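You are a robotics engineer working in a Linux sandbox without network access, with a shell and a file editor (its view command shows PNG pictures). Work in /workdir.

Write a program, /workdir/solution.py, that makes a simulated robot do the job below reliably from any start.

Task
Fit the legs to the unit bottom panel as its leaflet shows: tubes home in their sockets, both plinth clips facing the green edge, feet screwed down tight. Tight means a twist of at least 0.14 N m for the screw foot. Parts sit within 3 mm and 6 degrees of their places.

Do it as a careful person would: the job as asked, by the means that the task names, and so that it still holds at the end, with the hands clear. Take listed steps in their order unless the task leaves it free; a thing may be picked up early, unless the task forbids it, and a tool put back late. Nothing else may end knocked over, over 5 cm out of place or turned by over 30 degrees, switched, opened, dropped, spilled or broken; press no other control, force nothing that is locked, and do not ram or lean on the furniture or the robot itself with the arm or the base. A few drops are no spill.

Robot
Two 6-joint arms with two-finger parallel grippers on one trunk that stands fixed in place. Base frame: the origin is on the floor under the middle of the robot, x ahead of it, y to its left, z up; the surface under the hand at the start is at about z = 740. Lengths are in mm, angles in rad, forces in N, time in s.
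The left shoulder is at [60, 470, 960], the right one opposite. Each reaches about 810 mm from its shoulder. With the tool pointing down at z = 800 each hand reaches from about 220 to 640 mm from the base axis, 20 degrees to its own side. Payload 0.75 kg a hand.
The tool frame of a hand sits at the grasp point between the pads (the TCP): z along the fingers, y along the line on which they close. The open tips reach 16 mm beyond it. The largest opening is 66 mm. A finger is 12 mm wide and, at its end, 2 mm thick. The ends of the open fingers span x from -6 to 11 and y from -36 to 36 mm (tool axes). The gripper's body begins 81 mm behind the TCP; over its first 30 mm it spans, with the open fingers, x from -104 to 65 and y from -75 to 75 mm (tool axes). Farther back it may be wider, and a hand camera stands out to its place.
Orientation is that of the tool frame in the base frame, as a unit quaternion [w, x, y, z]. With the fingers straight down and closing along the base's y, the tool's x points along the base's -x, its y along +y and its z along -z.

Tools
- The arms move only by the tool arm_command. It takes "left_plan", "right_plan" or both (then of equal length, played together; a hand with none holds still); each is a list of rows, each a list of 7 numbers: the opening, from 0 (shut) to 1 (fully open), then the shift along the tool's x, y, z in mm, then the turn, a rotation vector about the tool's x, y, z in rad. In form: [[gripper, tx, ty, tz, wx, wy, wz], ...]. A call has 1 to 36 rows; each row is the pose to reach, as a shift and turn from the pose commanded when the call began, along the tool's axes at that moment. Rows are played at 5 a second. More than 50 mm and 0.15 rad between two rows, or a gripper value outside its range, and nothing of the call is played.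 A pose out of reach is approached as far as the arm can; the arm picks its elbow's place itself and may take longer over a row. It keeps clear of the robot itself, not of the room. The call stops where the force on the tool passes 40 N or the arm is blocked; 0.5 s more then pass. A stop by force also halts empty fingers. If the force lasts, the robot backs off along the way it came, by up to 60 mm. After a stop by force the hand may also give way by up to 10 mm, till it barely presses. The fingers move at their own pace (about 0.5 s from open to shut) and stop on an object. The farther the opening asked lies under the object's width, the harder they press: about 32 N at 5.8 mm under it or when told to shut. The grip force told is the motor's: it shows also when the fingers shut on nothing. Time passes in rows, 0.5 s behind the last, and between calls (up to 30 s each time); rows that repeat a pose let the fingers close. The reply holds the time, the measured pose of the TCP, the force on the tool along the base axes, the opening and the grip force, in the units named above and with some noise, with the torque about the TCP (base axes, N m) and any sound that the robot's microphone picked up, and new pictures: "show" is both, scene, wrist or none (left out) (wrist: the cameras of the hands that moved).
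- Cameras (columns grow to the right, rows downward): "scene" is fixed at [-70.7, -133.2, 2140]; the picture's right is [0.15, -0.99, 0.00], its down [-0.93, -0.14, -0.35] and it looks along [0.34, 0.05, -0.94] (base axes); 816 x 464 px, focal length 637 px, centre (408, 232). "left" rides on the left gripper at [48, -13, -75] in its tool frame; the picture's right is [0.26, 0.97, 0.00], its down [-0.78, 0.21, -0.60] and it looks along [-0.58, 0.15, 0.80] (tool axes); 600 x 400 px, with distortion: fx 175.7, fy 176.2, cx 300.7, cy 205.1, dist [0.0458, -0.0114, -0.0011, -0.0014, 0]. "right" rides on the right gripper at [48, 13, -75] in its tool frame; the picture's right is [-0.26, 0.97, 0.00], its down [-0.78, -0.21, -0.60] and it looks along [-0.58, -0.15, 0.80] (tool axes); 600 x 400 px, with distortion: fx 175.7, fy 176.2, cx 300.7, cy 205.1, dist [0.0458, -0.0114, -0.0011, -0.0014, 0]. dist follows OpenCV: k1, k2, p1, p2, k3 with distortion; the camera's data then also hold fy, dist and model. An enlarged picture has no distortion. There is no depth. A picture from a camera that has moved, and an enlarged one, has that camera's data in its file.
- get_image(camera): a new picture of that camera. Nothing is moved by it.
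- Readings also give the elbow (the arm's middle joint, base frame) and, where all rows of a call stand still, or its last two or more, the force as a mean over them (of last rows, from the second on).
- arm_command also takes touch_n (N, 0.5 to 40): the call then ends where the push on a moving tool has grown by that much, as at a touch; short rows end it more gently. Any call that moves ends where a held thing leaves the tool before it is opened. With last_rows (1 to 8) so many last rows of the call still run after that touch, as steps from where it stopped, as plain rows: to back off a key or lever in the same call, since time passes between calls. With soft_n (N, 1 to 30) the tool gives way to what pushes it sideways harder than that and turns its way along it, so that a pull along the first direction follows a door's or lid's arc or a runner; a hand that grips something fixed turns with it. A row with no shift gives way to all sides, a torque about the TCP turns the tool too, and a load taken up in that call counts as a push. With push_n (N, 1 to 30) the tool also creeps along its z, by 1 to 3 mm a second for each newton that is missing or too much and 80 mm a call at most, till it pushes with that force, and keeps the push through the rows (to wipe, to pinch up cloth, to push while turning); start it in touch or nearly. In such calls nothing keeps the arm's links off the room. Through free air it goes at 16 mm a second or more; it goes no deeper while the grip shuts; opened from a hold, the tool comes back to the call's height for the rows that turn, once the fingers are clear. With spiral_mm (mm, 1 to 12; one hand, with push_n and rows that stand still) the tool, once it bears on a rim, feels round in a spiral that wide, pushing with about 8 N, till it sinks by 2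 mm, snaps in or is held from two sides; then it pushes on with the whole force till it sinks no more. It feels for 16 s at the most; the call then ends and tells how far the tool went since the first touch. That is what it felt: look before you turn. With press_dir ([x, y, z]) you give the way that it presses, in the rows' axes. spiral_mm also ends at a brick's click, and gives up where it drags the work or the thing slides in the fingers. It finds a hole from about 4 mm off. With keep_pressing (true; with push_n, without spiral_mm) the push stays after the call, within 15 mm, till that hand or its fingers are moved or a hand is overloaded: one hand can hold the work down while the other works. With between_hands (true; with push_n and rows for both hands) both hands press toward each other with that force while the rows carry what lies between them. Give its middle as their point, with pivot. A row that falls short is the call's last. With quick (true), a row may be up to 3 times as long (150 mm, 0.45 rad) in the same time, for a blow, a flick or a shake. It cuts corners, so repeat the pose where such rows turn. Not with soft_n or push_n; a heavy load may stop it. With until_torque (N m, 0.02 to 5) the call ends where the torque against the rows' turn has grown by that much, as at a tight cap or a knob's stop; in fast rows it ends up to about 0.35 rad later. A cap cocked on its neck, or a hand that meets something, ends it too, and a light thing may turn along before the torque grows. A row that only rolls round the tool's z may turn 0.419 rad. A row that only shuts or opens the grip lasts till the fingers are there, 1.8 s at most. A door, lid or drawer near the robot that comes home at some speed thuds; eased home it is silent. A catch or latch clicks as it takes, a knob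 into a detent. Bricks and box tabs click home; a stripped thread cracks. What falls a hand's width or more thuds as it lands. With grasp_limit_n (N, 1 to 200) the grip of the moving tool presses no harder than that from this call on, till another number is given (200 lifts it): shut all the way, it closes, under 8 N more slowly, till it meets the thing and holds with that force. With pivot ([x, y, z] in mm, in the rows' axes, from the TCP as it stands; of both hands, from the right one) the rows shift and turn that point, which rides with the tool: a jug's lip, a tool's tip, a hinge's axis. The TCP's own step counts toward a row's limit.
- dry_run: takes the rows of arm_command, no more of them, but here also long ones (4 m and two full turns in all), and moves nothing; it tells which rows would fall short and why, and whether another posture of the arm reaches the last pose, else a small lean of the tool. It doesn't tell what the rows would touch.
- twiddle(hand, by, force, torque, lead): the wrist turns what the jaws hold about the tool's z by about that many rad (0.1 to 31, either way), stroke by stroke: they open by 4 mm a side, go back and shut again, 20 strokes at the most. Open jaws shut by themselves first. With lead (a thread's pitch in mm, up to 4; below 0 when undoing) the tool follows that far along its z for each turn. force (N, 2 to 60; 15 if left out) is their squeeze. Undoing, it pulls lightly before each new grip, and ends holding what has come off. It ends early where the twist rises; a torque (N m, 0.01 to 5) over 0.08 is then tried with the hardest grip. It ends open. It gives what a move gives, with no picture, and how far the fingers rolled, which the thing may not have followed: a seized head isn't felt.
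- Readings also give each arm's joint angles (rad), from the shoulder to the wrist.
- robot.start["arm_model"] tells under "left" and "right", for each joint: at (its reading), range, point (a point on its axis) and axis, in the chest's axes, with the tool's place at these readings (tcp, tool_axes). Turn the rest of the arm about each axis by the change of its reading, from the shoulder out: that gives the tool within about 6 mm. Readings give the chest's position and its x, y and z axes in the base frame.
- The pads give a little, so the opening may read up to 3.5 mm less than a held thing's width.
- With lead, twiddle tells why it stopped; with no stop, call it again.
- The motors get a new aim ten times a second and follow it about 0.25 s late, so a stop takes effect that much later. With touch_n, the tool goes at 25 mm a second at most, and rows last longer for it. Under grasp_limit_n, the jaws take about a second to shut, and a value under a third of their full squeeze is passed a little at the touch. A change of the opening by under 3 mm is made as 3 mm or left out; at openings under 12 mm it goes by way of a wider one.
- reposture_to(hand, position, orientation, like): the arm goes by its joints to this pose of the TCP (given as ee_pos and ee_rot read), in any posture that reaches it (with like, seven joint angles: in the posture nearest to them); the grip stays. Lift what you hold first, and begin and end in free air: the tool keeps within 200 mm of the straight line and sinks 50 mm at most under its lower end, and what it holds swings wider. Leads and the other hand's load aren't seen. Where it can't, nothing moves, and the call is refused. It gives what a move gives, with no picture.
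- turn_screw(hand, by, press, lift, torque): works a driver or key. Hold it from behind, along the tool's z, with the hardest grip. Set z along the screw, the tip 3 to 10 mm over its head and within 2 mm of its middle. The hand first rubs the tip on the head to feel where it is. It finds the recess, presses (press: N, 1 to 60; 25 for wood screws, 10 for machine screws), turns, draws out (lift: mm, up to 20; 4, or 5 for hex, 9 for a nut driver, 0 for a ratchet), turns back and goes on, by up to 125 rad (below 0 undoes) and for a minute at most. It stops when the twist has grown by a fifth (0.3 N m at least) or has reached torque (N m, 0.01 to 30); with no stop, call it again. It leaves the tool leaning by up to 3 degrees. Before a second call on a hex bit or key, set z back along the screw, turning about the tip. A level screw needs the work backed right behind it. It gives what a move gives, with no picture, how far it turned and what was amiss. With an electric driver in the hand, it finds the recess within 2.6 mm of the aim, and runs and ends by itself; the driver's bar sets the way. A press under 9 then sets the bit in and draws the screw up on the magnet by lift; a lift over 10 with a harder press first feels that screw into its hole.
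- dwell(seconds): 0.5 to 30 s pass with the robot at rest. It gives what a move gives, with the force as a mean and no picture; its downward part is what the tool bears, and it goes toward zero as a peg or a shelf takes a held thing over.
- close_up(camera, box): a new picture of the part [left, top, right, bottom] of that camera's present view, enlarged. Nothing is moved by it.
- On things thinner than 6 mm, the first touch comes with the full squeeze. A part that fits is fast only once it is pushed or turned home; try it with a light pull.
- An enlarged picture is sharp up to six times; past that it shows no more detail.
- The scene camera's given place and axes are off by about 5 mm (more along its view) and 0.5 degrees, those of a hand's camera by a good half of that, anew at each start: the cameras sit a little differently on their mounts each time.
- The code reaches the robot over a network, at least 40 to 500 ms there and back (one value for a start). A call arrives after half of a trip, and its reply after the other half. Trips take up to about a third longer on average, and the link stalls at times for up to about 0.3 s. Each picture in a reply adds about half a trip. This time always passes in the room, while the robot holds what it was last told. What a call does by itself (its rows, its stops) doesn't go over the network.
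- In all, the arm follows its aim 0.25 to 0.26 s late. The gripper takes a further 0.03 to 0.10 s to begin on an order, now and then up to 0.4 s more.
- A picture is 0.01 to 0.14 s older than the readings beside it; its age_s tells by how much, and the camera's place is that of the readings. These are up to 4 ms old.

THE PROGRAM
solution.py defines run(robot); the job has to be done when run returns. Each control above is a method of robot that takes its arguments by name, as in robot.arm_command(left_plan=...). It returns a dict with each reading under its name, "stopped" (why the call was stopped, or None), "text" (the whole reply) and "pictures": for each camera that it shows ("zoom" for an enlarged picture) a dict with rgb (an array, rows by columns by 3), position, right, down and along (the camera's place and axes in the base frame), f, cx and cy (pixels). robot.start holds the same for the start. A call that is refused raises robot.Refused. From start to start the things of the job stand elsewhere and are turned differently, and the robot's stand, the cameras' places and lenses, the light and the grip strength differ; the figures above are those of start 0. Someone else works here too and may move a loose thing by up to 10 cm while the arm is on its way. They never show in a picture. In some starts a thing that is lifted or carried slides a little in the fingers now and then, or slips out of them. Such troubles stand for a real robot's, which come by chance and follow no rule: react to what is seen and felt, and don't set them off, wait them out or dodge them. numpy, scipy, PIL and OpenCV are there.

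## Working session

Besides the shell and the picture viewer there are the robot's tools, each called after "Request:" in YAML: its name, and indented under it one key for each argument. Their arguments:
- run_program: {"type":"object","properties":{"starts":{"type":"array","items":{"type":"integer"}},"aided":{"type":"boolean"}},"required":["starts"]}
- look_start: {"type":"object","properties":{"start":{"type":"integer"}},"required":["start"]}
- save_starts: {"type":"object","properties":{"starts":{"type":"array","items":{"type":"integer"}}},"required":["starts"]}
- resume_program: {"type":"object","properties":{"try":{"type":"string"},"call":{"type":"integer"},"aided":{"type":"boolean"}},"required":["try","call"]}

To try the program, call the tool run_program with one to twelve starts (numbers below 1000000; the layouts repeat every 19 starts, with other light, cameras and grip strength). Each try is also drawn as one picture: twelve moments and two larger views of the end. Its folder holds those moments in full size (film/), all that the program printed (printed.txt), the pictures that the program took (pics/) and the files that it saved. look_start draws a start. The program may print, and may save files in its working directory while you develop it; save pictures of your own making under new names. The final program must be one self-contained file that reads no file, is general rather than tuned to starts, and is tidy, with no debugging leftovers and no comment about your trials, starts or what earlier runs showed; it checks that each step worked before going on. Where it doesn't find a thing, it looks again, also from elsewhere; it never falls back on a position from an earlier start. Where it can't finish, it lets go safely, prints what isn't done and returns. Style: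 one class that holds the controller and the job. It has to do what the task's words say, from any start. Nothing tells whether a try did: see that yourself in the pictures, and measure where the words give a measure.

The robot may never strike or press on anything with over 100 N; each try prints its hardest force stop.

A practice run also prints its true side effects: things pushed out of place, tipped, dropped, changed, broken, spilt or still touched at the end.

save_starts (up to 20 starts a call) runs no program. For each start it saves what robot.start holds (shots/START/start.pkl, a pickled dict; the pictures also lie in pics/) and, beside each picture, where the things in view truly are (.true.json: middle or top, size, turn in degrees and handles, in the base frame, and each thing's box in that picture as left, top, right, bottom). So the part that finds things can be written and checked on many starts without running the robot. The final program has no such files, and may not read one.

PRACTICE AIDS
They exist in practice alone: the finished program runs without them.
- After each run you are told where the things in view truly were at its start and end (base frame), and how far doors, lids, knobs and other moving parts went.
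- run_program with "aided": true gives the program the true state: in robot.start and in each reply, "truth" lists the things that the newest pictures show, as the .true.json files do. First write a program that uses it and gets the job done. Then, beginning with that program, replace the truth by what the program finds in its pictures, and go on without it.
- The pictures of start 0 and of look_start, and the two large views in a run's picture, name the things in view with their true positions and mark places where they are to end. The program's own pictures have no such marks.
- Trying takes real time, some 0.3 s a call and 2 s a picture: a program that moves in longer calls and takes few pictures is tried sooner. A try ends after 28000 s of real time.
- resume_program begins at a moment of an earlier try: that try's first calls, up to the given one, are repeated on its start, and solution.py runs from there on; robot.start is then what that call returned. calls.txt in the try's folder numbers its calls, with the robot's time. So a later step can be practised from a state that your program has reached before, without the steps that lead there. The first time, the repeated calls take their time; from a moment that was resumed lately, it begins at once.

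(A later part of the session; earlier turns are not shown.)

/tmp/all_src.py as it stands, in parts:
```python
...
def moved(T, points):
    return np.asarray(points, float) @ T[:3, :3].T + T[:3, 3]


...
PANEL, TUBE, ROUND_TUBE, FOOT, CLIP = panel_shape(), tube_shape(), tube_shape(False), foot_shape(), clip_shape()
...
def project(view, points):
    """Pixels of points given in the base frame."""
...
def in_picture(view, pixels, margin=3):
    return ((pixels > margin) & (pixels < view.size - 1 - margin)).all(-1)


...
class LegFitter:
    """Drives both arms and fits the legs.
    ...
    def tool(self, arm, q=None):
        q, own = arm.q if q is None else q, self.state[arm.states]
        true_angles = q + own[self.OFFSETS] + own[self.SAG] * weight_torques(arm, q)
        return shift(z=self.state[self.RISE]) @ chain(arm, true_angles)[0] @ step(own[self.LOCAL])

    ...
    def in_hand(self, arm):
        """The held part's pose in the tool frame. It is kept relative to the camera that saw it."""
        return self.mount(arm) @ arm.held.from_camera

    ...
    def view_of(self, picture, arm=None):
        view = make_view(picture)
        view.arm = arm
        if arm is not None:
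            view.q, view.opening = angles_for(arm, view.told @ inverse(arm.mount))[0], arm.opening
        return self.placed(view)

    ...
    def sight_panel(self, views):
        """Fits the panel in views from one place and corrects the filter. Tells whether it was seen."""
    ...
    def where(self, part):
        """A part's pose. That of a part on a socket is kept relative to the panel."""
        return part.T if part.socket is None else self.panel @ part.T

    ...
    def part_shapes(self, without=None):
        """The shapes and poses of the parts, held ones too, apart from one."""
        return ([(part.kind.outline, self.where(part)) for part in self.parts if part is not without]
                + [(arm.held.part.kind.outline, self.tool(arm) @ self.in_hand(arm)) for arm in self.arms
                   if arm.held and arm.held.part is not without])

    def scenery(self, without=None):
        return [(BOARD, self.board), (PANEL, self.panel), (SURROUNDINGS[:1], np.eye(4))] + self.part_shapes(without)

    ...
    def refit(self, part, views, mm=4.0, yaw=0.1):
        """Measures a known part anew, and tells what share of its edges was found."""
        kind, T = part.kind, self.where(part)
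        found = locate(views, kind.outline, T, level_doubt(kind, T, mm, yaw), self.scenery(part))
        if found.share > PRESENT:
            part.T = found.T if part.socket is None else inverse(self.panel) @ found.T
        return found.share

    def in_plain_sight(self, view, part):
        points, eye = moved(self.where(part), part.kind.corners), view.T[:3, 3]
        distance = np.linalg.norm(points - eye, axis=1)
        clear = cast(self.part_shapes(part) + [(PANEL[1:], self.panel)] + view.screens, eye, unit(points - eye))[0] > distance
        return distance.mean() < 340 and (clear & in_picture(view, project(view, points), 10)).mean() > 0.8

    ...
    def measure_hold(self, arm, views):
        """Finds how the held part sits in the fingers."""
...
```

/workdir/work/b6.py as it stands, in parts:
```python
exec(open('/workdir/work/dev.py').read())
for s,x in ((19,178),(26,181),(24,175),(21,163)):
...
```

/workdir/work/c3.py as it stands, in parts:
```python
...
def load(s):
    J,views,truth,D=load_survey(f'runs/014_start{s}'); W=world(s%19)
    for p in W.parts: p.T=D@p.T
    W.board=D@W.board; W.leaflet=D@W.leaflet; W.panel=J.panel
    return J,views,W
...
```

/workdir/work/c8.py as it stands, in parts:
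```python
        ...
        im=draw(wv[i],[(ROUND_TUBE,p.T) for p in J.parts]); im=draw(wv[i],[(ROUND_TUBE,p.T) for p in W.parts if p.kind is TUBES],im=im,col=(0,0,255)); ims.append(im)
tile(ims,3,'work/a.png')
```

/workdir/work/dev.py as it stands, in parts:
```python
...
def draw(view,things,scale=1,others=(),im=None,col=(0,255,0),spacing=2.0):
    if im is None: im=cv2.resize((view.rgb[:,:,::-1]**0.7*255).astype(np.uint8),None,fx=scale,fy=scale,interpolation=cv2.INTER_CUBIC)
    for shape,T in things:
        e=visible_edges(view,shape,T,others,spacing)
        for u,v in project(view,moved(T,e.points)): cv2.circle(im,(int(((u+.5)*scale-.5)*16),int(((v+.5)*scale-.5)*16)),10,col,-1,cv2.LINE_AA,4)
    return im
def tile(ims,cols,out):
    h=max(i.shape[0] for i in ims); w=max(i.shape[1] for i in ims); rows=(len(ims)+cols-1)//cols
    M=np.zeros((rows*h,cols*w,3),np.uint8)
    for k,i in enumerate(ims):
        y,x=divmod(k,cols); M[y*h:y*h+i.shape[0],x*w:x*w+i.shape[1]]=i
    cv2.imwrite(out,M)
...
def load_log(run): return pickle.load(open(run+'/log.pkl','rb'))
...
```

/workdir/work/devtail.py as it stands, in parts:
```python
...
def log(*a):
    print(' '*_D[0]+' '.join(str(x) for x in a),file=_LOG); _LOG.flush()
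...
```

Request:
run_program:
  starts: [0,14,3,10]
  aided: true

```text
start 0: the program ran to its end; ended at 204 s after 157 calls; force stops 0; side effects: none; picture: runs/015_start0/film.png
truly, at the start (base frame, mm): unit bottom panel middle [425.0, -23.0, 773.0], turned -90.0 degrees; leg tube middle [542.0, 307.0, 797.0], turned 64.0 degrees; leg tube middle [405.0, 202.0, 797.0], turned -90.0 degrees; leg tube middle [409.0, 335.0, 797.0], turned -166.0 degrees; leg tube middle [515.0, 364.0, 797.0], turned 95.0 degrees; plinth clip middle [330.0, 310.0, 765.0], turned -143.0 degrees; plinth clip middle [332.0, 218.0, 765.0], turned -155.0 degrees; screw foot middle [285.0, -290.0, 771.0], turned 4.0 degrees; screw foot middle [415.0, -410.0, 771.0], turned -111.0 degrees; screw foot middle [512.0, -260.0, 771.0], turned 7.0 degrees; screw foot middle [504.0, -403.0, 771.0], turned 79.0 degrees; unit legs kit board middle [415.0, -23.0, 758.0], turned -90.0 degrees; unit legs leaflet middle [682.0, 87.0, 873.0], turned -90.0 degrees
truly, at the end (base frame, mm): unit bottom panel middle [425.0, -23.0, 773.0], turned -90.0 degrees; leg tube middle [501.0, 82.0, 823.0], turned 90.0 degrees; leg tube middle [501.0, -128.0, 823.0], turned -90.0 degrees; leg tube middle [351.0, 82.0, 823.0], turned -150.0 degrees; leg tube middle [351.0, -128.0, 823.0], turned 89.0 degrees; plinth clip middle [357.0, -22.0, 783.0], turned -69.0 degrees; screw foot middle [285.0, -290.0, 771.0], turned 4.0 degrees; screw foot middle [415.0, -410.0, 771.0], turned -111.0 degrees; screw foot middle [512.0, -260.0, 771.0], turned 7.0 degrees; screw foot middle [504.0, -403.0, 771.0], turned 79.0 degrees; unit legs kit board middle [416.0, -23.0, 758.0],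 turned -90.0 degrees; unit legs leaflet middle [682.0, 87.0, 873.0], turned -90.0 degrees
truly, parts that move: brown mailer right inner wall turns from 90 (shut) to 0 (open) degrees: 0 at the start, 0 to 0 on the way, 0 at the end; brown mailer right wall top turns from 90 (shut) to 0 (open) degrees: 0 at the start, 0 to 0 on the way, 0 at the end; brown mailer right front ear turns from 90 (shut) to 0 (open) degrees: -0 at the start, -0 to -0 on the way, -0 at the end; brown mailer right outer wall turns from 90 (shut) to 0 (open) degrees: -0 at the start, -0 to -0 on the way, -0 at the end; brown mailer right back ear turns from 90 (shut) to 0 (open) degrees: 0 at the start, 0 to 0 on the way, 0 at the end
, part, goal)
    ~~~~~~~~~~~~^^^^^^^^^^^^^^^^^
  File "solution.py", line 1337, in inspect
    raise Trouble(f"a {part.kind.name} is not where it was")
<run_path>.Trouble: a clip is not where it was

start 14: the program ran to its end; ended at 211 s after 152 calls; force stops 0; side effects: plinth clip0 is still touched; picture: runs/015_start14/film.png
truly, at the start (base frame, mm): unit bottom panel middle [371.0, 75.0, 773.0], turned 1.0 degrees; leg tube middle [358.0, 243.0, 797.0], turned 49.0 degrees; leg tube middle [508.0, 377.0, 797.0], turned 162.0 degrees; leg tube middle [375.0, 438.0, 797.0], turned -67.0 degrees; leg tube middle [294.0, 398.0, 797.0], turned 79.0 degrees; plinth clip middle [278.0, 316.0, 765.0], turned -128.0 degrees; plinth clip middle [277.0, 472.0, 765.0], turned 138.0 degrees; screw foot middle [502.0, -245.0, 771.0], turned -29.0 degrees; screw foot middle [419.0, -324.0, 771.0], turned 164.0 degrees; screw foot middle [281.0, -263.0, 772.0], turned 53.0 degrees; screw foot middle [488.0, -141.0, 771.0], turned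 -16.0 degrees; unit legs kit board middle [372.0, 85.0, 758.0], turned -88.0 degrees; unit legs leaflet middle [666.0, 189.0, 873.0], turned -89.0 degrees
truly, at the end (base frame, mm): unit bottom panel middle [371.0, 75.0, 773.0], turned 1.0 degrees; leg tube middle [475.0, 151.0, 823.0], turned 60.0 degrees; leg tube middle [477.0, 2.0, 823.0], turned -179.0 degrees; leg tube middle [267.0, -1.0, 823.0], turned -59.0 degrees; leg tube middle [265.0, 149.0, 823.0], turned 61.0 degrees; plinth clip middle [281.0, 316.0, 804.0], turned -128.0 degrees; plinth clip middle [478.0, -8.0, 813.0], turned 1.0 degrees; screw foot middle [502.0, -245.0, 771.0], turned -29.0 degrees; screw foot middle [419.0, -324.0, 771.0], turned 164.0 degrees; screw foot middle [281.0, -263.0, 772.0], turned 53.0 degrees; screw foot middle [488.0, -141.0, 771.0], turned -16.0 degrees; unit legs kit board middle [372.0, 85.0, 758.0], turned -88.0 degrees; unit legs leaflet middle [666.0, 189.0, 873.0], turned -89.0 degrees
truly, parts that move: brown mailer right inner wall turns from 90 (shut) to 0 (open) degrees: 0 at the start, 0 to 0 on the way, 0 at the end; brown mailer right wall top turns from 90 (shut) to 0 (open) degrees: 0 at the start, 0 to 0 on the way, 0 at the end; brown mailer right outer wall turns from 90 (shut) to 0 (open) degrees: -0 at the start, -0 to -0 on the way, -0 at the end
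k)
           ~^^^^^^^^^^
  File "solution.py", line 1386, in measure_hold
    raise Trouble(f"the {kind.name} does not show in the fingers")
<run_path>.Trouble: the clip does not show in the fingers

start 3: the program ran to its end; ended at 196 s after 145 calls; force stops 0; side effects: none; picture: runs/015_start3/film.png
truly, at the start (base frame, mm): unit bottom panel middle [430.0, -5.0, 773.0], turned -91.0 degrees; leg tube middle [293.0, 369.0, 797.0], turned 106.0 degrees; leg tube middle [413.0, 220.0, 797.0], turned -91.0 degrees; leg tube middle [356.0, 291.0, 797.0], turned -138.0 degrees; plinth clip middle [371.0, 391.0, 765.0], turned 99.0 degrees; plinth clip middle [287.0, 197.0, 765.0], turned 74.0 degrees; screw foot middle [320.0, -401.0, 771.0], turned -82.0 degrees; screw foot middle [533.0, -232.0, 771.0], turned -110.0 degrees; screw foot middle [392.0, -362.0, 772.0], turned 100.0 degrees; screw foot middle [528.0, -362.0, 771.0], turned -113.0 degrees; unit legs kit board middle [421.0, -5.0, 758.0], turned -91.0 degrees; unit legs leaflet middle [699.0, 7.0, 873.0], turned -90.0 degrees
truly, at the end (base frame, mm): unit bottom panel middle [430.0, -5.0, 773.0], turned -91.0 degrees; leg tube middle [357.0, 100.0, 823.0], turned 89.0 degrees; leg tube middle [505.0, -112.0, 823.0], turned -91.0 degrees; leg tube middle [355.0, -110.0, 823.0], turned 149.0 degrees; leg tube middle [507.0, 99.0, 823.0], turned -92.0 degrees; plinth clip middle [340.0, -10.0, 783.0], turned -70.0 degrees; plinth clip middle [287.0, 197.0, 765.0], turned 74.0 degrees; screw foot middle [320.0, -401.0, 771.0], turned -82.0 degrees; screw foot middle [533.0, -232.0, 771.0], turned -110.0 degrees; screw foot middle [393.0, -362.0, 772.0], turned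 101.0 degrees; screw foot middle [528.0, -362.0, 771.0], turned -113.0 degrees; unit legs kit board middle [421.0, -5.0, 758.0], turned -91.0 degrees; unit legs leaflet middle [699.0, 7.0, 873.0], turned -90.0 degrees
truly, parts that move: brown mailer right inner wall turns from 90 (shut) to 0 (open) degrees: 0 at the start, 0 to 0 on the way, 0 at the end; brown mailer right wall top turns from 90 (shut) to 0 (open) degrees: 0 at the start, 0 to 0 on the way, 0 at the end; brown mailer right front ear turns from 90 (shut) to 0 (open) degrees: -0 at the start, -0 to -0 on the way, -0 at the end; brown mailer right outer wall turns from 90 (shut) to 0 (open) degrees: -0 at the start, -0 to -0 on the way, -0 at the end; brown mailer right back ear turns from 90 (shut) to 0 (open) degrees: 0 at the start, 0 to 0 on the way, 0 at the end; brown mailer right lid wing turns from 90 (shut) to 0 (open) degrees: 0 at the start, 0 to 0 on the way, 0 at the end
, part, goal)
    ~~~~~~~~~~~~^^^^^^^^^^^^^^^^^
  File "solution.py", line 1337, in inspect
    raise Trouble(f"a {part.kind.name} is not where it was")
<run_path>.Trouble: a clip is not where it was

start 10: the program ran to its end; ended at 76 s after 24 calls; force stops 0; side effects: none; picture: runs/015_start10/film.png
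truly, at the start (base frame, mm): unit bottom panel middle [496.0, -43.0, 773.0], turned -91.0 degrees; leg tube middle [389.0, 252.0, 797.0], turned 13.0 degrees; leg tube middle [349.0, 166.0, 797.0], turned -85.0 degrees; leg tube middle [520.0, 334.0, 797.0], turned -35.0 degrees; leg tube middle [450.0, 357.0, 797.0], turned -89.0 degrees; plinth clip middle [382.0, 368.0, 765.0], turned -33.0 degrees; plinth clip middle [600.0, 317.0, 765.0], turned 160.0 degrees; screw foot middle [352.0, -403.0, 771.0], turned 179.0 degrees; screw foot middle [350.0, -270.0, 771.0], turned -108.0 degrees; screw foot middle [453.0, -437.0, 771.0], turned -161.0 degrees; screw foot middle [606.0, -358.0, 771.0], turned 63.0 degrees; unit legs kit board middle [487.0, -43.0, 758.0], turned -91.0 degrees; unit legs leaflet middle [775.0, -131.0, 873.0], turned -86.0 degrees
truly, at the end (base frame, mm): unit bottom panel middle [496.0, -43.0, 773.0], turned -91.0 degrees; leg tube middle [389.0, 252.0, 797.0], turned 13.0 degrees; leg tube middle [349.0, 166.0, 797.0], turned -85.0 degrees; leg tube middle [520.0, 334.0, 797.0], turned -35.0 degrees; leg tube middle [450.0, 357.0, 797.0], turned -89.0 degrees; plinth clip middle [382.0, 368.0, 765.0], turned -33.0 degrees; plinth clip middle [600.0, 317.0, 765.0], turned 160.0 degrees; screw foot middle [352.0, -403.0, 771.0], turned 179.0 degrees; screw foot middle [350.0, -270.0, 771.0], turned -108.0 degrees; screw foot middle [453.0, -437.0, 771.0], turned -161.0 degrees; screw foot middle [606.0, -358.0, 771.0], turned 63.0 degrees; unit legs kit board middle [487.0, -43.0, 758.0], turned -91.0 degrees; brown mailer right inner wall middle [453.0, 659.0, 741.0], turned to 0.0 degrees (shut 90.0, open 0.0); brown mailer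 right outer wall middle [453.0, 726.0, 741.0], turned to -0.0 degrees (shut 90.0, open 0.0); wax tin middle [580.0, 585.0, 749.0], turned -90.0 degrees; brown mailer right back ear middle [539.0, 735.0, 741.0], turned to 0.0 degrees (shut 90.0, open 0.0)
truly, parts that move: brown mailer right inner wall turns from 90 (shut) to 0 (open) degrees: 0 at the start, 0 to 0 on the way, 0 at the end; brown mailer right front ear turns from 90 (shut) to 0 (open) degrees: -0 at the start, -0 to -0 on the way, -0 at the end; brown mailer right wall top turns from 90 (shut) to 0 (open) degrees: 0 at the start, 0 to 0 on the way, 0 at the end; brown mailer right outer wall turns from 90 (shut) to 0 (open) degrees: -0 at the start, -0 to -0 on the way, -0 at the end; brown mailer right back ear turns from 90 (shut) to 0 (open) degrees: 0 at the start, 0 to 0 on the way, 0 at the end; brown mailer front wall turns from 90 (shut) to 0 (open) degrees: 0 at the start, 0 to 0 on the way, 0 at the end
~~~~~~~^^^^^^^^^^^^^^^^^^^^^^^^^^^^^^^^^^^^^^^^^^^^^^^^^^^^^^^^^^^^^^^
  File "solution.py", line 1344, in best_spin
    raise Trouble("no room for the hand")
<run_path>.Trouble: no room for the hand
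```

```bash
cd /workdir && cut -c1-150 runs/015_start0/log.txt | grep -v "^ *File\|^ *self\.\|~~" | head -150
```

```text
#5 panel True 0.63/267 [-10.    4.4   0.9   0.3   2.6   0.1]
#7 panel True 0.93/212 [ 1.7 -3.8  0.3  0.  -0.6 -0.7]
#9 panel True 0.90/655 [-4.   2.   2.8  0.8  0.2 -0. ]
#11 panel True 0.96/391 [-4.1  2.6 -0.3  0.3 -0.  -0. ]
#14 panel True 0.84/282 [-6.9 -5.   5.2 -0.7 -2.  -0.1]
#16 panel True 0.99/197 [ 0.   0.9 -0.7  0.1 -0.1 -0. ]
#18 panel True 0.89/661 [ 2.4  1.8 -1.   0.2 -0.2 -0. ]
#20 panel True 0.92/375 [ 0.  -0.2 -0.7 -0.  -0.2 -0. ]
found tube 0.71 [537.3 310.9 796.3] up 1.0
found tube 0.68 [404.9 336.7 797. ] up 1.0
found tube 0.67 [401.5 204.7 795.4] up 1.0
found tube 0.66 [510.7 367.5 796.7] up 1.0
found foot 0.67 [ 513.5 -256.2  769.6] up 1.0
found foot 0.57 [ 417.9 -407.7  770.5] up 1.0
found foot 0.55 [ 506.4 -399.2  771. ] up 1.0
found foot 0.54 [ 287.4 -289.7  771. ] up 1.0
found clip 0.63 [329.8 215.5 764.7] up 1.0
found clip 0.51 [326.9 307.9 763.3] up 1.0
BRING tube 3
 MARK 20 t=31
 plan ('left', 'lean 0 w 34', 'cost 19.2', array([401.5, 204.7, 795.4]), '->', None, array([334.2,  13.2, 815. ]))
 #23 panel True 0.88/615 [-0.2 -0.5 -0.2 -0.1  0.  -0. ]
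 refit tube 0.90/198 [-2.3 -0.5  1.2 -0.8  1.4  0. ] err[-4.1  0.3 -0.4] tilt 1/0 yawerr 0.0
  other tube 1.00/92 [ 1.4  0.9 -0.3 -0.2 -0.4  0. ] err[-3.   2.4 -1. ] tilt 1/0 yawerr 26.0
  other tube 0.80/67 [-0.1  1.6  0.   0.8 -0.4 -0. ] err[-4.   0.2 -0. ] tilt 1/0 yawerr 16.0
  other tube 0.94/119 [ 0.6  1.8 -0.6  0.3 -0.2  0. ] err[-3.2  2.5 -0.9] tilt 1/0 yawerr -5.0
 settle [-0.3 -0.1 -1.   0.3] -> 0 [-0.3 -0.1 -1.   0.3]
 opening 0 33.2 32.0
 #28 panel True 0.80/481 [ 0.1  0.4  0.1  0.  -0.   0. ]
 hold 0.61/187 [-2.   1.7  1.7  0.  -1.   0. ] y -0.7 err[-6.1  2.   1.5] tilt 0/1 yawerr 0.1
 hex err[-6.4  2.3  1.8] tilt 1/1 yawerr 17.2
 put #28
  #31 panel True 0.85/838 [ 0.4 -0.7 -0.6 -0.2  0.2  0.1]
  hold 0.63/184 [ 4.6 -5.1 -1.7 -2.  -2.3 -0. ] y 0.0 err[-1.7 -1.1 -0.9] tilt 3/2 yawerr 16.8
  settle [ 0.2 -0.5 -0.3  0.3] -> 0 [ 0.2 -0.5 -0.3  0.3]
  #33 lower True [-0.1 -1.9 -0.5  0.5] F [ 1.4 -1.6  3. ]
  opening 66.0 66.0 0.1
  #37 panel True 0.84/849 [ 0.5 -0.4 -0.   0.   0.   0. ]
  refit tube 0.83/178 [-1.  -1.7 -0.6 -0.2  0.1  0. ] err[-1.4 -0.7 -0.6] tilt 0/0 yawerr 16.8
 MARK 37 t=62
 plan ('right', 'lean 20 w 34', 'cost 3.8', array([333.7,  11.5, 814.4]), '->', 3, None)
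 #41 panel True 0.80/1464 [ 0.7  0.1 -1.3  0.2  0.   0.2]
 refit tube 0.80/265 [ 2.2  0.5  0.1  0.6 -1.1 -0. ] err[-0.4 -0.6 -0.5] tilt 1/0 yawerr 16.7
 settle [0.6 0.3 0.7 0.2] -> 0 [0.6 0.3 0.7 0.2]
 opening 0 32.1 31.1
 #46 panel True 0.83/1062 [ 0.1  0.  -0.2  0.1  0.   0.1]
 hold 0.76/291 [ 0.5 -1.1  0.8  0.2 -0.1  0. ] y -1.3 err[-0.3 -0.6  0.1] tilt 0/1 yawerr 16.3
 hex err[-0.6 -0.7  0.2] tilt 0/1 yawerr 0.8
 put #46
  #49 panel True 0.94/743 [-0.3  0.   0.8 -0.   0.1 -0. ]
  hold 0.78/271 [-0.1 -0.2 -0.1 -0.2  0.  -0. ] y -1.4 err[ 0.8  0.8 -0.2] tilt 0/1 yawerr 0.9
  settle [ 0.   0.4 -1.6  0.6] -> 0 [ 0.   0.4 -1.6  0.6]
  #52 lower True [ 1.4 -0.  -0.1  0.4] F [-0.5 -1.5  4.4]
  opening 66.0 66.0 0.0
  #56 panel True 0.94/556 [-0.1  0.1  0.1 -0.  -0.  -0.1]
  refit tube 0.85/224 [ 1.6 -1.4 -0.9 -0.5 -0.9 -0. ] err[ 1.7  1.2 -1. ] tilt 1/0 yawerr 0.8
   other foot 0.73/96 [ 0.4 -0.1 -0.3  0.7 -0.2  0. ] err[ 2.7  0.9 -1.7] tilt 1/0
BRING tube 1
 MARK 56 t=88
 plan ('left', 'lean 40 w 34', 'cost 8.2', array([511.2, 369. , 796.1]), '->', 1, None)
 #60 panel True 0.90/632 [ 1.9 -0.3 -1.2  0.1 -0.1  0.1]
 refit tube 0.70/298 [-1.1 -4.3  0.4 -0.9  0.9 -0. ] err[-3.6 -0.9 -0.6] tilt 0/0 yawerr -5.0
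  other tube 0.85/76 [-0.9 -3.2  0.4 -0.3  0.   0. ] err[-5.  -2.6  0.3] tilt 1/0 yawerr 16.0
  other clip 0.84/161 [-0.4  0.2  0.5 -0.1  0.6 -0.4] err[-2.4 -4.1 -1.1] tilt 0/0 yawerr 0.3
 settle [ 1.  -0.6 -0.7  0.3] -> 0 [ 1.  -0.6 -0.7  0.3]
 opening 0 32.8 31.6
 #65 panel True 0.71/120 [ 0.3 -0.1 -0.2  0.  -0.1  0. ]
 hold 0.71/191 [-2.3 -0.   1.7 -0.7  1.4 -0. ] y -1.2 err[-6.7 -0.3  1.3] tilt 2/3 yawerr -5.0
 hex err[-6.8  0.4  1.2] tilt 2/3 yawerr 1.6
 put #65
  #68 panel True 0.89/409 [ 0.2 -0.5 -0.2  0.2  0.1 -0. ]
  hold 0.70/246 [-0.3  0.  -0.2  0.1  0.4  0. ] y -1.6 err[-1.1 -0.9 -0.1] tilt 0/1 yawerr 1.7
  settle [ 2.  -0.3  1.4  0.3] -> 3 [ 0.1 -0.2  2.1  0.4]
  #73 lower False [-0.9 -3.  20.4  0.6] F [-2.2  5.6  6.3]
  #76 panel True 0.86/447 [ 0.2  0.4  0.3  0.1  0.  -0. ]
  hold 0.72/213 [ 0.2  1.1 -0.3  1.4 -0.2 -0. ] y -1.5 err[-1.8 -1.1  0.3] tilt 1/1 yawerr 1.6
  settle [ 1.6 -0.2 -0.7  0.3] -> 2 [ 0.3 -0.   0.2  0.2]
  #80 lower False [-0.2 -1.  19.9  0.6] F [-0.7 -1.2  3.8]
  #83 panel True 0.88/428 [ 0.  -0.   0.1  0.   0.   0.1]
  hold 0.73/212 [-0.4 -0.5  0.3 -0.2  0.5  0. ] y -1.4 err[-1.6 -1.  -0.2] tilt 0/0 yawerr 1.4
  settle [ 1.  -1.4  5.3  0.5] -> 3 [ 0.1  0.6 -1.   0.4]
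  #89 lower True [-2.3 -0.8  0.2  0.5] F [ 0.9 -0.9  4.3]
  opening 66.0 65.8 0.0
  #93 panel True 0.84/611 [ 0.   0.1 -0.2  0.1  0.1 -0.1]
  refit tube 0.88/296 [ 0.2 -1.8 -0.9 -0.6 -0.1  0. ] err[ 0.4 -2.3 -0.9] tilt 0/0 yawerr 1.7
BRING tube 2
 MARK 93 t=130
 plan ('left', 'lean 20 w 34', 'cost 4.1', array([538.4, 312. , 796. ]), '->', 2, None)
 #96 panel True 0.94/290 [-0.2 -0.3  0.3 -0.  -0.   0. ]
 refit tube 0.80/249 [-1.7 -3.4  1.2 -1.6  0.6  0. ] err[-4.8  1.2  0.2] tilt 1/0 yawerr 26.0
  other clip 0.84/161 [-0.5  0.  -0.  -0.8  0.2 -0.8] err[-2.1 -3.6 -0.3] tilt 0/0 yawerr 0.7
 settle [-0.8  0.5 -2.4  0.2] -> 2 [ 0.5 -0.5  0.   0.6]
 opening 0 33.0 31.6
 #103 panel True 0.91/145 [-0.7  0.4 -0.1 -0.  -0.  -0.1]
 hold 0.64/324 [-1.8  0.8  0.4  0.1  0.4  0. ] y -0.9 err[-5.3  1.1  0.2] tilt 1/1 yawerr 26.9
 hex err[-5.4  1.3  0.3] tilt 1/1 yawerr 1.9
 put #103
  #106 panel True 0.86/491 [-0.3 -0.3 -0.1  0.  -0.   0.1]
  hold 0.64/312 [ 0.   2.3 -2.1  2.6 -0.2  0. ] y -1.2 err[-2.7  0.2 -1.7] tilt 2/1 yawerr 1.5
  settle [-0.1  0.8 -0.6  0.2] -> 3 [ 0.9 -1.4  0.4  0.5]
  #111 lower False [ 1.  -1.3 18.8  0.5] F [-2.9  1.7  7.2]
  #114 panel True 0.88/484 [-0.1  0.1  0.2  0.  -0.   0. ]
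  hold 0.68/309 [ 0.2  0.4 -0.   0.5 -0.1  0. ] y -1.2 err[-1.8  0.8 -1.6] tilt 0/1 yawerr 1.5
  settle [ 1.7 -0.   1.6  0.3] -> 1 [0.4 0.1 0.  0.4]
  #118 lower True [-0.3  0.1 -0.3  0.1] F [ 1.  -0.2  1.5]
  opening 66.0 66.0 0.0
  #122 panel True 0.91/644 [ 0.  -0.2 -0.1 -0.  -0.  -0. ]
  refit tube 0.80/225 [-0.  -1.8 -0.2 -1.1  0.2 -0. ] err[-1.6  0.8 -0.2] tilt 1/0 yawerr 0.8
BRING tube 0
 MARK 122 t=159
 plan ('left', 'lean 20 w 34', 'cost 4.3', array([403.5, 334.8, 797.3]), '->', 0, None)
 #125 panel True 0.90/976 [-0.   0.7 -0.3 -0.  -0.  -0. ]
 refit tube 0.77/244 [ 0.7 -0.6 -0.2 -2.   0.4 -0. ] err[-4.  -1.1  0.2] tilt 1/0 yawerr 16.0
  other clip 0.88/185 [ 0.3 -0.5  0.4 -0.3  0.1 -0.1] err[-2.5 -4.1 -0.7] tilt 1/0 yawerr 0.2
 settle [ 0.7  0.1 -1.   0.6] -> 0 [ 0.7  0.1 -1.   0.6]
 opening 0 33.0 32.0
 #130 panel True 0.89/400 [ 0.3 -0.  -0.2  0.   0.   0. ]
 hold 0.63/308 [-1.3  0.1 -0.   0.1  0.1 -0. ] y -1.1 err[-6.  -0.   0.7] tilt 1/1 yawerr 15.8
 hex err[-6.1  0.2  0.8] tilt 0/1 yawerr 0.1
 put #130
  #133 panel True 0.78/868 [ 0.1 -0.2  0.1  0.  -0.   0. ]
  hold 0.76/286 [ 1.   1.6 -2.1  2.3 -1.3 -0. ] y -1.0 err[-3.4 -1.4 -2.7] tilt 2/1 yawerr 0.6
  settle [-0.1  0.5 -0.2  0.2] -> 0 [-0.1  0.5 -0.2  0.2]
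  #136 lower True [-0.7 -0.9 -0.6  0.1] F [-0.4 -1.9  1.9]
  opening 66.0 66.0 0.0
  #140 panel True 0.80/1136 [ 0.6 -0.   0.8 -0.2 -0.1  0.2]
  refit tube 0.83/237 [ 0.6  0.  -1.3  0.5 -0.4  0. ] err[-2.1 -1.1 -1.3] tilt 0/0 yawerr 0.9
BRING clip 1
 MARK 140 t=179
 plan ('left', 'lean 10 w 3', 'cost 24.4', array([329.9, 216. , 764.7]), '->', None, array([334.7, -22.3, 783. ]))
 #143 panel True 0.97/287 [-1.  -0.7 -1.1  0.1  0.1 -0.1]
 refit clip 0.81/550 [-0.1 -1.   0.  -0.9  0.2  0.2] err[-2.2 -4.2 -0.3] tilt 1/0 yawerr 0.9
  other clip 0.86/214 [0.  0.3 1.7 0.7 0.1 0.6] err[-2.3 -4.2  1.1] tilt 0/0 yawerr 0.8
 settle [ 0.8 -0.1 -0.2  0.3] -> 0 [ 0.8 -0.1 -0.2  0.3]
 opening 0 2.7 32.2
 #148 panel True 0.91/204 [ 0.8 -0.1 -0.5  0.   0.1  0.1]
 hold 0.53/383 [-1.8  2.6  0.6  3.5  0.2 -0.6] y 24.5 err[-3.1 -0.5  0.3] tilt 2/0 yawerr 0.1
 put #148
  #151 panel True 0.68/326 [-0.5 -1.1 -0.1 -0.1  0.  -0.1]
  hold 0.77/286 [ 0.  -0.7  2.4 -4.3 -1.3  0.5] y 24.4 err[0.1 2.7 3.1] tilt 4/2 yawerr 0.4
  settle [-2.4  1.3 -0.9  0.4] -> 0 [-2.4  1.3 -0.9  0.4]
  #153 lower False [ 0.7 -3.9  3.2  0.8] F [-2.1  3.4  4.5]
  opening 66.0 66.0 0.1
  #157 panel True 0.76/819 [ 0.1 -0.   0.3  0.1 -0.1  0. ]
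  refit clip 0.20/368 [ 1.9 -2.7  1.1  0.5 -0.3 11.7] err[-21.7  -1.8   0. ] tilt 0/0 yawerr -0.1
 TROUBLE #157 a clip is not where it was
Traceback (most recent call last):
```

```bash
cd /workdir && cat > work/lg.sh <<'EOF'
#!/bin/bash
# lg.sh run [pattern to drop]
cut -c1-140 /workdir/runs/$1/log.txt | grep -v "^ *File\|^ *self\.\|~~\|^ *try:\|J=Leg\|^found\| other \|panel True\|opening\|MARK" | sed 's/array(//g; s/  */ /g'
EOF
chmod +x work/lg.sh; for s in 14 3; do echo "== $s"; work/lg.sh 015_start$s | grep -v "^ settle\|^ put"; done; echo == 10;  tail -n 32 runs/015_start10/log.txt | grep -v "^ *File\|^ *self\.\|~~\|^ *try:\|J=Leg"
```

```text
== 14
#14 panel False 0.39/217 [-4.7 -7.6 -6.5 -2.3 -0.1 3.2]
BRING tube 1
 plan ('left', 'lean 29 w 34', 'cost 5.7', [513.7, 375.8, 794.3]), '->', 1, None)
 refit tube 0.87/313 [-1.4 -0.7 -0.4 -1. 0.6 -0. ] err[-0.4 -2. -3.1] tilt 1/0 yawerr -12.0
 hold 0.74/363 [-1.7 -1.6 1.8 -0.5 2.2 -0. ] y -0.2 err[-0.9 -3.1 -1.6] tilt 2/2 yawerr -12.2
 hex err[-1. -2.8 -1.6] tilt 2/2 yawerr -0.3
 hold 0.74/313 [-0.3 2. -1.3 2.3 0.3 -0. ] y -0.4 err[ 0.5 -1.9 -0.4] tilt 2/1 yawerr -0.8
 #36 lower True [-0.1 -0.9 0.4 0.3] F [ 1. -1.6 2.4]
 refit tube 0.85/291 [ 0.7 -1.7 -1.4 -0.3 0.1 -0. ] err[ 1.7 -0. -1.4] tilt 0/0 yawerr 0.0
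BRING tube 3
 plan ('left', 'lean 20 w 34', 'cost 4.2', [363.3, 242.1, 795. ]), '->', 3, None)
 refit tube 0.80/262 [-0.5 2.3 1.1 -0.1 -0.2 -0. ] err[-0.9 -1.1 -0.9] tilt 0/0 yawerr -19.0
 hold 0.72/286 [-1.8 -1.9 -0.2 1.5 1.1 -0. ] y -0.1 err[-1.9 -3. -1.9] tilt 1/1 yawerr -18.8
 hex err[-2. -3.6 -2. ] tilt 1/1 yawerr 2.0
 hold 0.70/265 [ 0.6 1.9 0. 0.7 -0.4 0. ] y -0.5 err[-0.9 -2.7 -1.6] tilt 0/1 yawerr 2.4
 #56 lower True [-1. -2.2 1.3 0.5] F [-0.7 -0.8 2.9]
 refit tube 0.84/223 [-0.2 -1. -1.9 0.4 0.1 0. ] err[ 0.5 -0.8 -1.9] tilt 0/0 yawerr 0.8
BRING tube 0
 plan ('left', 'lean 20 w 34', 'cost 4.3', [381.3, 436.1, 796.6]), '->', 0, None)
 refit tube 0.75/246 [-1. 1.3 -0.8 -1.2 -1. -0. ] err[-0.4 -3. -1.1] tilt 1/0 yawerr -23.0
 hold 0.68/304 [-1.9 -1.4 1.5 0.4 1.7 0. ] y -0.6 err[-2.3 -4.4 0.3] tilt 1/2 yawerr -23.1
 hex err[-2.5 -3.9 0.4] tilt 2/2 yawerr 1.3
 hold 0.70/281 [ 0.3 1.9 -1.8 2.3 -0.4 0. ] y -1.1 err[-0.2 -2.9 -1.4] tilt 2/0 yawerr 0.5
 #76 lower False [ 4.2 -2.9 20.8 1. ] F [-0.1 1.1 8.5]
 hold 0.67/284 [ 1.5 3.5 0.3 3.1 -1.4 0. ] y -1.2 err[-0.6 -3.4 -1. ] tilt 3/1 yawerr 0.1
 #85 lower True [-1.1 -1.4 0.5 0.4] F [-0.1 -3. 2.7]
 refit tube 0.76/277 [-0.8 -1.6 -1. -0.2 0. 0. ] err[ 0.1 -2. -1. ] tilt 0/0 yawerr -0.3
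BRING tube 2
 plan ('left', 'lean 20 w 34', 'cost 4.8', [300.3, 396.3, 793. ]), '->', 2, None)
 refit tube 0.64/212 [-2.8 0.8 2.5 -1. -0. 0. ] err[-2.3 -4.6 -1.5] tilt 1/0 yawerr 11.0
 hold 0.67/286 [-0.8 -0.7 -4.1 0.4 0.2 -0. ] y -0.2 err[-2.8 -4.3 0.6] tilt 0/0 yawerr 11.0
 hex err[-2.8 -3.9 0.5] tilt 0/0 yawerr -0.5
 hold 0.78/256 [ 1.6 1.1 -2.1 1.2 -2. -0. ] y -0.4 err[-3.1 -2.6 -1.4] tilt 2/1 yawerr -0.5
 #105 lower False [ 0.4 -4.3 20.5 1.2] F [-0.1 1.5 12.4]
 hold 0.79/258 [ 3.3 0.9 0.4 0.9 -2.7 -0. ] y -0.1 err[-4.4 -3.5 -2. ] tilt 3/1 yawerr 0.7
 #110 lower False [ 1.1 -3.3 20.4 1.3] F [-0.8 1. 13. ]
 hold 0.80/261 [ 1.9 0.9 0. 0.7 -1.7 -0. ] y -0.0 err[-3.7 -3.4 -2. ] tilt 1/1 yawerr 0.7
 #119 lower True [-2.8 -2. 1.3 0.6] F [-0.7 -2.1 2.9]
 refit tube 0.87/274 [-1.6 -0.7 -0.8 -0.3 0.4 0. ] err[-0.9 -1.5 -0.8] tilt 0/0 yawerr -0.2
BRING clip 1
 plan ('left', 'lean 20 w 43', 'cost 16.4', [279.6, 464.8, 763.8]), '->', 1, None)
 #127 panel False 0.00/0 [0. 0. 0. 0. 0. 0.]
 refit clip 0.86/661 [-3.8 -4. 1.6 -0.3 0.7 0.4] err[-3.7 -6.1 0.4] tilt 0/0 yawerr -0.6
 #132 panel False 0.00/0 [0. 0. 0. 0. 0. 0.]
 hold 0.66/557 [-3.5 -0.5 2.3 -0.8 3.3 1.8] y -3.3 err[-3.1 -3.3 0.3] tilt 4/4 yawerr -0.4
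 hold 0.70/560 [ 0. -0.2 -0.3 -0.2 0.1 -0.2] y -2.9 err[ 0.2 1.6 -1.8] tilt 0/1 yawerr -1.3
 refit tube 0.74/132 [ 0.5 0.6 -0.5 0.4 -0.2 0. ] err[ 1.4 -0.2 -1.9] tilt 0/0 yawerr -0.3
 #139 lower True [-0.9 -1.1 -0.7 0.4] F [ 1.1 -1.9 3.1]
 refit clip 0.75/344 [ 1.1 -0.1 -0.6 -0.6 0.5 0.3] err[ 0.4 3.6 -0.6] tilt 0/0 yawerr 0.1
BRING clip 0
 plan ('left', 'lean 0 w 43', 'cost 13.1', [286.7, 312.4, 761.6]), '->', 0, None)
 refit clip 0.86/606 [-3.6 3. 4.2 -0.9 0.5 0.9] err[ 3. -2.1 0.9] tilt 0/0 yawerr -0.0
 TROUBLE #152 the clip does not show in the fingers
Traceback (most recent call last):
<run_path>.Trouble: the clip does not show in the fingers

END calls 152 pics 59 t 210.5 cpu 27
== 3
BRING tube 3
 plan ('left', 'lean 0 w 34', 'cost 19.1', [412., 220., 795.]), '->', None, [340.6, 30.6, 815. ]))
 refit tube 0.90/198 [-0.7 0.6 1.4 0. 0.7 -0. ] err[-1.2 0.9 -0.7] tilt 1/0 yawerr 1.0
 hold 0.59/186 [-2.6 0. 2.7 -0.4 -0.5 0. ] y -2.0 err[-4.8 2.6 2.1] tilt 1/1 yawerr -0.0
 hex err[-5. 2.6 2.2] tilt 1/1 yawerr -17.2
 hold 0.58/191 [ 2.8 -6.4 -3. -2.6 -0.8 -0. ] y -0.1 err[-0.2 1. -0.9] tilt 2/2 yawerr -16.4
 #33 lower True [-0.4 -0. -0.4 0.2] F [-2.4 1.9 2.2]
 refit tube 0.77/182 [-1.2 1.2 -0.9 -0. 0.4 0. ] err[-1.2 0.7 -0.9] tilt 0/0 yawerr -16.7
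 plan ('right', 'lean 20 w 34', 'cost 3.9', [339.1, 30.9, 814.1]), '->', 3, None)
 refit tube 0.79/218 [ 3.2 -0.3 -0.2 -0.1 -1.8 -0. ] err[ 0.5 1.9 -1.1] tilt 1/0 yawerr -16.7
 hold 0.70/271 [0.5 0.9 1.4 0.8 0. 0. ] y 0.1 err[ 0.4 1.7 -0.3] tilt 0/1 yawerr -16.7
 hex err[-0. 1.4 -0.1] tilt 0/1 yawerr 0.0
 hold 0.70/309 [ 0.1 -0.1 -0.2 -0.1 0.1 0. ] y 0.3 err[-0.6 0.9 -1.1] tilt 0/1 yawerr 0.1
 #55 lower True [ 0.4 0.9 -0.4 0.4] F [0.9 1.3 2. ]
 refit tube 0.81/212 [ 1.6 -0.8 -1.1 -0.3 -1.1 0. ] err[-0.6 1.4 -1.1] tilt 1/0 yawerr 0.2
BRING tube 1
 plan ('left', 'lean 29 w 34', 'cost 6.8', [552.2, 375.9, 794.9]), '->', 1, None)
 refit tube 0.77/367 [-1.9 -4.3 1.5 -1. 0.6 -0. ] err[ 0.3 -0.8 -0.7] tilt 0/0 yawerr 18.0
 hold 0.73/374 [ 0.9 0.7 0.6 0.4 -1.3 0. ] y 0.1 err[ 0.6 -1.1 -0.4] tilt 0/0 yawerr 17.2
 hex err[ 0.5 -1. -0.4] tilt 0/0 yawerr 0.8
 hold 0.79/309 [ 0.8 1.5 -1.8 2.5 -1.1 0. ] y 0.2 err[-0.2 0. -1.5] tilt 2/1 yawerr 1.0
 #76 lower True [ 1. -0.4 1.6 0.5] F [ 0.5 -1.1 2.6]
 refit tube 0.81/290 [-0.6 -1.2 -0.8 -0.1 -0.1 0. ] err[-0.9 -0. -0.8] tilt 0/0 yawerr 0.2
BRING tube 2
 plan ('left', 'lean 20 w 34', 'cost 4.4', [354.5, 288.4, 794.6]), '->', 2, None)
 refit tube 0.73/258 [ 2. 0.3 2.4 -1.9 0.3 -0. ] err[0.1 0.1 0. ] tilt 1/0 yawerr -12.0
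 hold 0.66/336 [-0.2 -0.4 -0.8 -0.3 -0.2 -0. ] y -0.3 err[-0.5 0.9 -0.3] tilt 1/0 yawerr -12.4
 hex err[-0.4 1.3 -0.2] tilt 1/0 yawerr 0.6
 hold 0.73/273 [ 0.7 2.2 -2.2 2.7 -0.7 0. ] y -0.2 err[-0.4 0.4 -1.9] tilt 2/1 yawerr 1.0
 #96 lower True [-0.4 0.5 -1.3 0.4] F [ 0.5 -0.9 1.2]
 refit tube 0.86/248 [-0.7 -1.7 -0.4 -1.1 0.3 -0. ] err[-0.2 -0.8 -0.4] tilt 1/0 yawerr 1.3
BRING tube 0
 plan ('left', 'lean 20 w 34', 'cost 4.6', [292.2, 369.4, 795.3]), '->', 0, None)
 refit tube 0.82/263 [ 1.6 -3.2 1.3 -1.5 -0.5 -0. ] err[-0.2 -0.4 -0.5] tilt 0/0 yawerr -16.0
 hold 0.68/316 [ 1.3 2.3 -1.9 2.1 -1.3 0. ] y 0.2 err[-0.6 0.1 -2.3] tilt 2/1 yawerr -15.9
 hex err[-0.6 0.1 -2.3] tilt 2/1 yawerr -1.0
 hold 0.77/261 [ 0.1 0.3 0. 0.2 -0.1 0. ] y 0.1 err[-1.5 0.6 -3.6] tilt 0/2 yawerr -0.8
 #115 lower False [ 3.8 -2.2 18.9 0.8] F [-0.1 1.1 5.5]
 hold 0.78/261 [ 0. 0.1 0. 0.1 -0. 0. ] y 0.1 err[-1.6 1.1 -2.5] tilt 0/2 yawerr -1.0
 #122 lower True [-0.9 -0.3 -1.1 0.5] F [ 0.8 -0.3 1.6]
 refit tube 0.86/241 [-0.7 -1.6 -0.8 -0.6 0.1 0. ] err[-1.2 -0.2 -0.8] tilt 0/0 yawerr 0.3
BRING clip 1
 plan ('left', 'lean 10 w 3', 'cost 24.9', [368.2, 389.6, 764.8]), '->', None, [340.5, -5.3, 783. ]))
 #130 panel False 0.00/0 [0. 0. 0. 0. 0. 0.]
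 refit clip 0.92/612 [ 0.2 0.4 0.1 -0.7 0.6 -0.6] err[-3.6 -0.7 -0. ] tilt 0/0 yawerr -0.7
 #135 panel False 0.00/0 [0. 0. 0. 0. 0. 0.]
 hold 0.80/383 [-0.5 -0.5 1.3 -0.4 -0.3 -0.2] y 25.7 err[-1.9 -0.4 1.1] tilt 1/0 yawerr -0.6
 hold 0.67/300 [-0.2 0.1 0.5 -0.8 -0.7 -0.1] y 25.4 err[1.1 4.9 2.3] tilt 0/1 yawerr -0.3
 #141 lower True [ 0.4 -1.8 2.2 0.4] F [-2. 2. 6.9]
 refit clip 0.33/322 [-2. 1.1 -0.7 -0.9 -0.1 4.2] err[-0.1 6.4 -0. ] tilt 0/0 yawerr -0.7
 TROUBLE #145 a clip is not where it was
Traceback (most recent call last):
<run_path>.Trouble: a clip is not where it was

END calls 145 pics 59 t 195.3 cpu 29
== 10
           ~^^^^^^^^^^
           ~^^^^^^^^^^
    raise trouble
    T = self.grasp_of(arm, part, hold)
    return poses[self.best_spin(arm, poses, hold.width + LEAST_PLAY, self.obstacles(part), 30)]
    raise Trouble("no room for the hand")
<run_path>.Trouble: no room for the hand

END calls 24 pics 11 t 74.2 cpu 28
MARK 24 t=74
```

```bash
cd /workdir && cat >> work/dev.py <<'EOF'
import io
class _U(pickle.Unpickler):
    def persistent_load(s,n): return globals()[n]
_logs={}
def getlog(run):
    if run not in _logs: _logs.clear(); _logs[run]={e[4]:e for e in load_log('/workdir/runs/'+run)}
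    return _logs[run]
def replay(run,n):
    """state and views of the look whose last picture is call n"""
    lg=getlog(run); es=[lg[n-1],lg[n]] if lg[n][0]=='close_up' else [lg[n]]
    J=LegFitter.__new__(LegFitter); J.__dict__.update(_U(io.BytesIO(es[0][3])).load())
    for p in J.parts+[a.held.part for a in J.arms if a.held]: pass
    c=es[0][1]['camera']; arm=None if c=='scene' else J.arms[c=='right']
    views=[J.view_of(list(e[2]['pictures'].values())[0],arm) for e in es]
    J.truth=es[0][2].get('truth'); return J,arm,views
def getmark(run,n):
    k,d,extra=_U(open('/workdir/runs/%s/mark_%s.pkl'%(run,n),'rb')).load(); J=LegFitter.__new__(LegFitter); J.__dict__.update(d); return J
def bright(view,g=0.6,scale=1):
    return cv2.resize((view.rgb[:,:,::-1]**g*255).astype(np.uint8),None,fx=scale,fy=scale,interpolation=cv2.INTER_CUBIC)
EOF
cat > work/v2.py <<'EOF'
exec(open('/workdir/work/dev.py').read())
ims=[]
for a in sys.argv[1:]:
    run,n=a.split(':'); J,arm,views=replay(run,int(n)); J.sight_panel(views); z=views[-1]; print(z.size,z.f)
    im=bright(z,0.5)
    if arm.held:
        try: J.measure_hold(arm,views)
        except Trouble as t: print(t)
        p=arm.held.part; draw(z,[(p.kind.shape,J.tool(arm)@J.in_hand(arm))],im=im,others=J.scenery(p),spacing=2.5)
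    draw(z,[(PANEL,J.panel)],im=im,others=J.part_shapes(),col=(0,0,255),spacing=3)
    for p in J.parts:
        if J.in_plain_sight(views[0],p) and in_picture(z,project(z,moved(J.where(p),p.kind.middle))):
            J.refit(p,views); draw(z,[(p.kind.shape,J.where(p))],im=im,others=J.scenery(p),col=(255,255,0),spacing=2.5)
    ims.append(im)
tile(ims,3,'work/a.png')
EOF
python3 work/v2.py 015_start0:103 015_start0:106 015_start0:68 015_start0:122 015_start14:100 015_start14:152; ls runs/015_start14/pics | tail -30 | tr '\n' ' '
```

```text
[600 396] [347. 347.]
[600 396] [315. 315.]
[600 396] [263. 263.]
[600 396] [572. 572.]
[600 396] [316.4 316.4]
[600 396] [403. 403.]
the clip does not show in the fingers
133_zoom.json 133_zoom.png 143_left.json 143_left.png 144_zoom.json 144_zoom.png 148_left.json 148_left.png 149_zoom.json 149_zoom.png 154_left.json 154_left.png 155_zoom.json 155_zoom.png 157_left.json 157_left.png 158_zoom.json 158_zoom.png 166_left.json 166_left.png 167_zoom.json 167_zoom.png 170_left.json 170_left.png 171_zoom.json 171_zoom.png 176_left.json 176_left.png 177_zoom.json 177_zoom.png 
```

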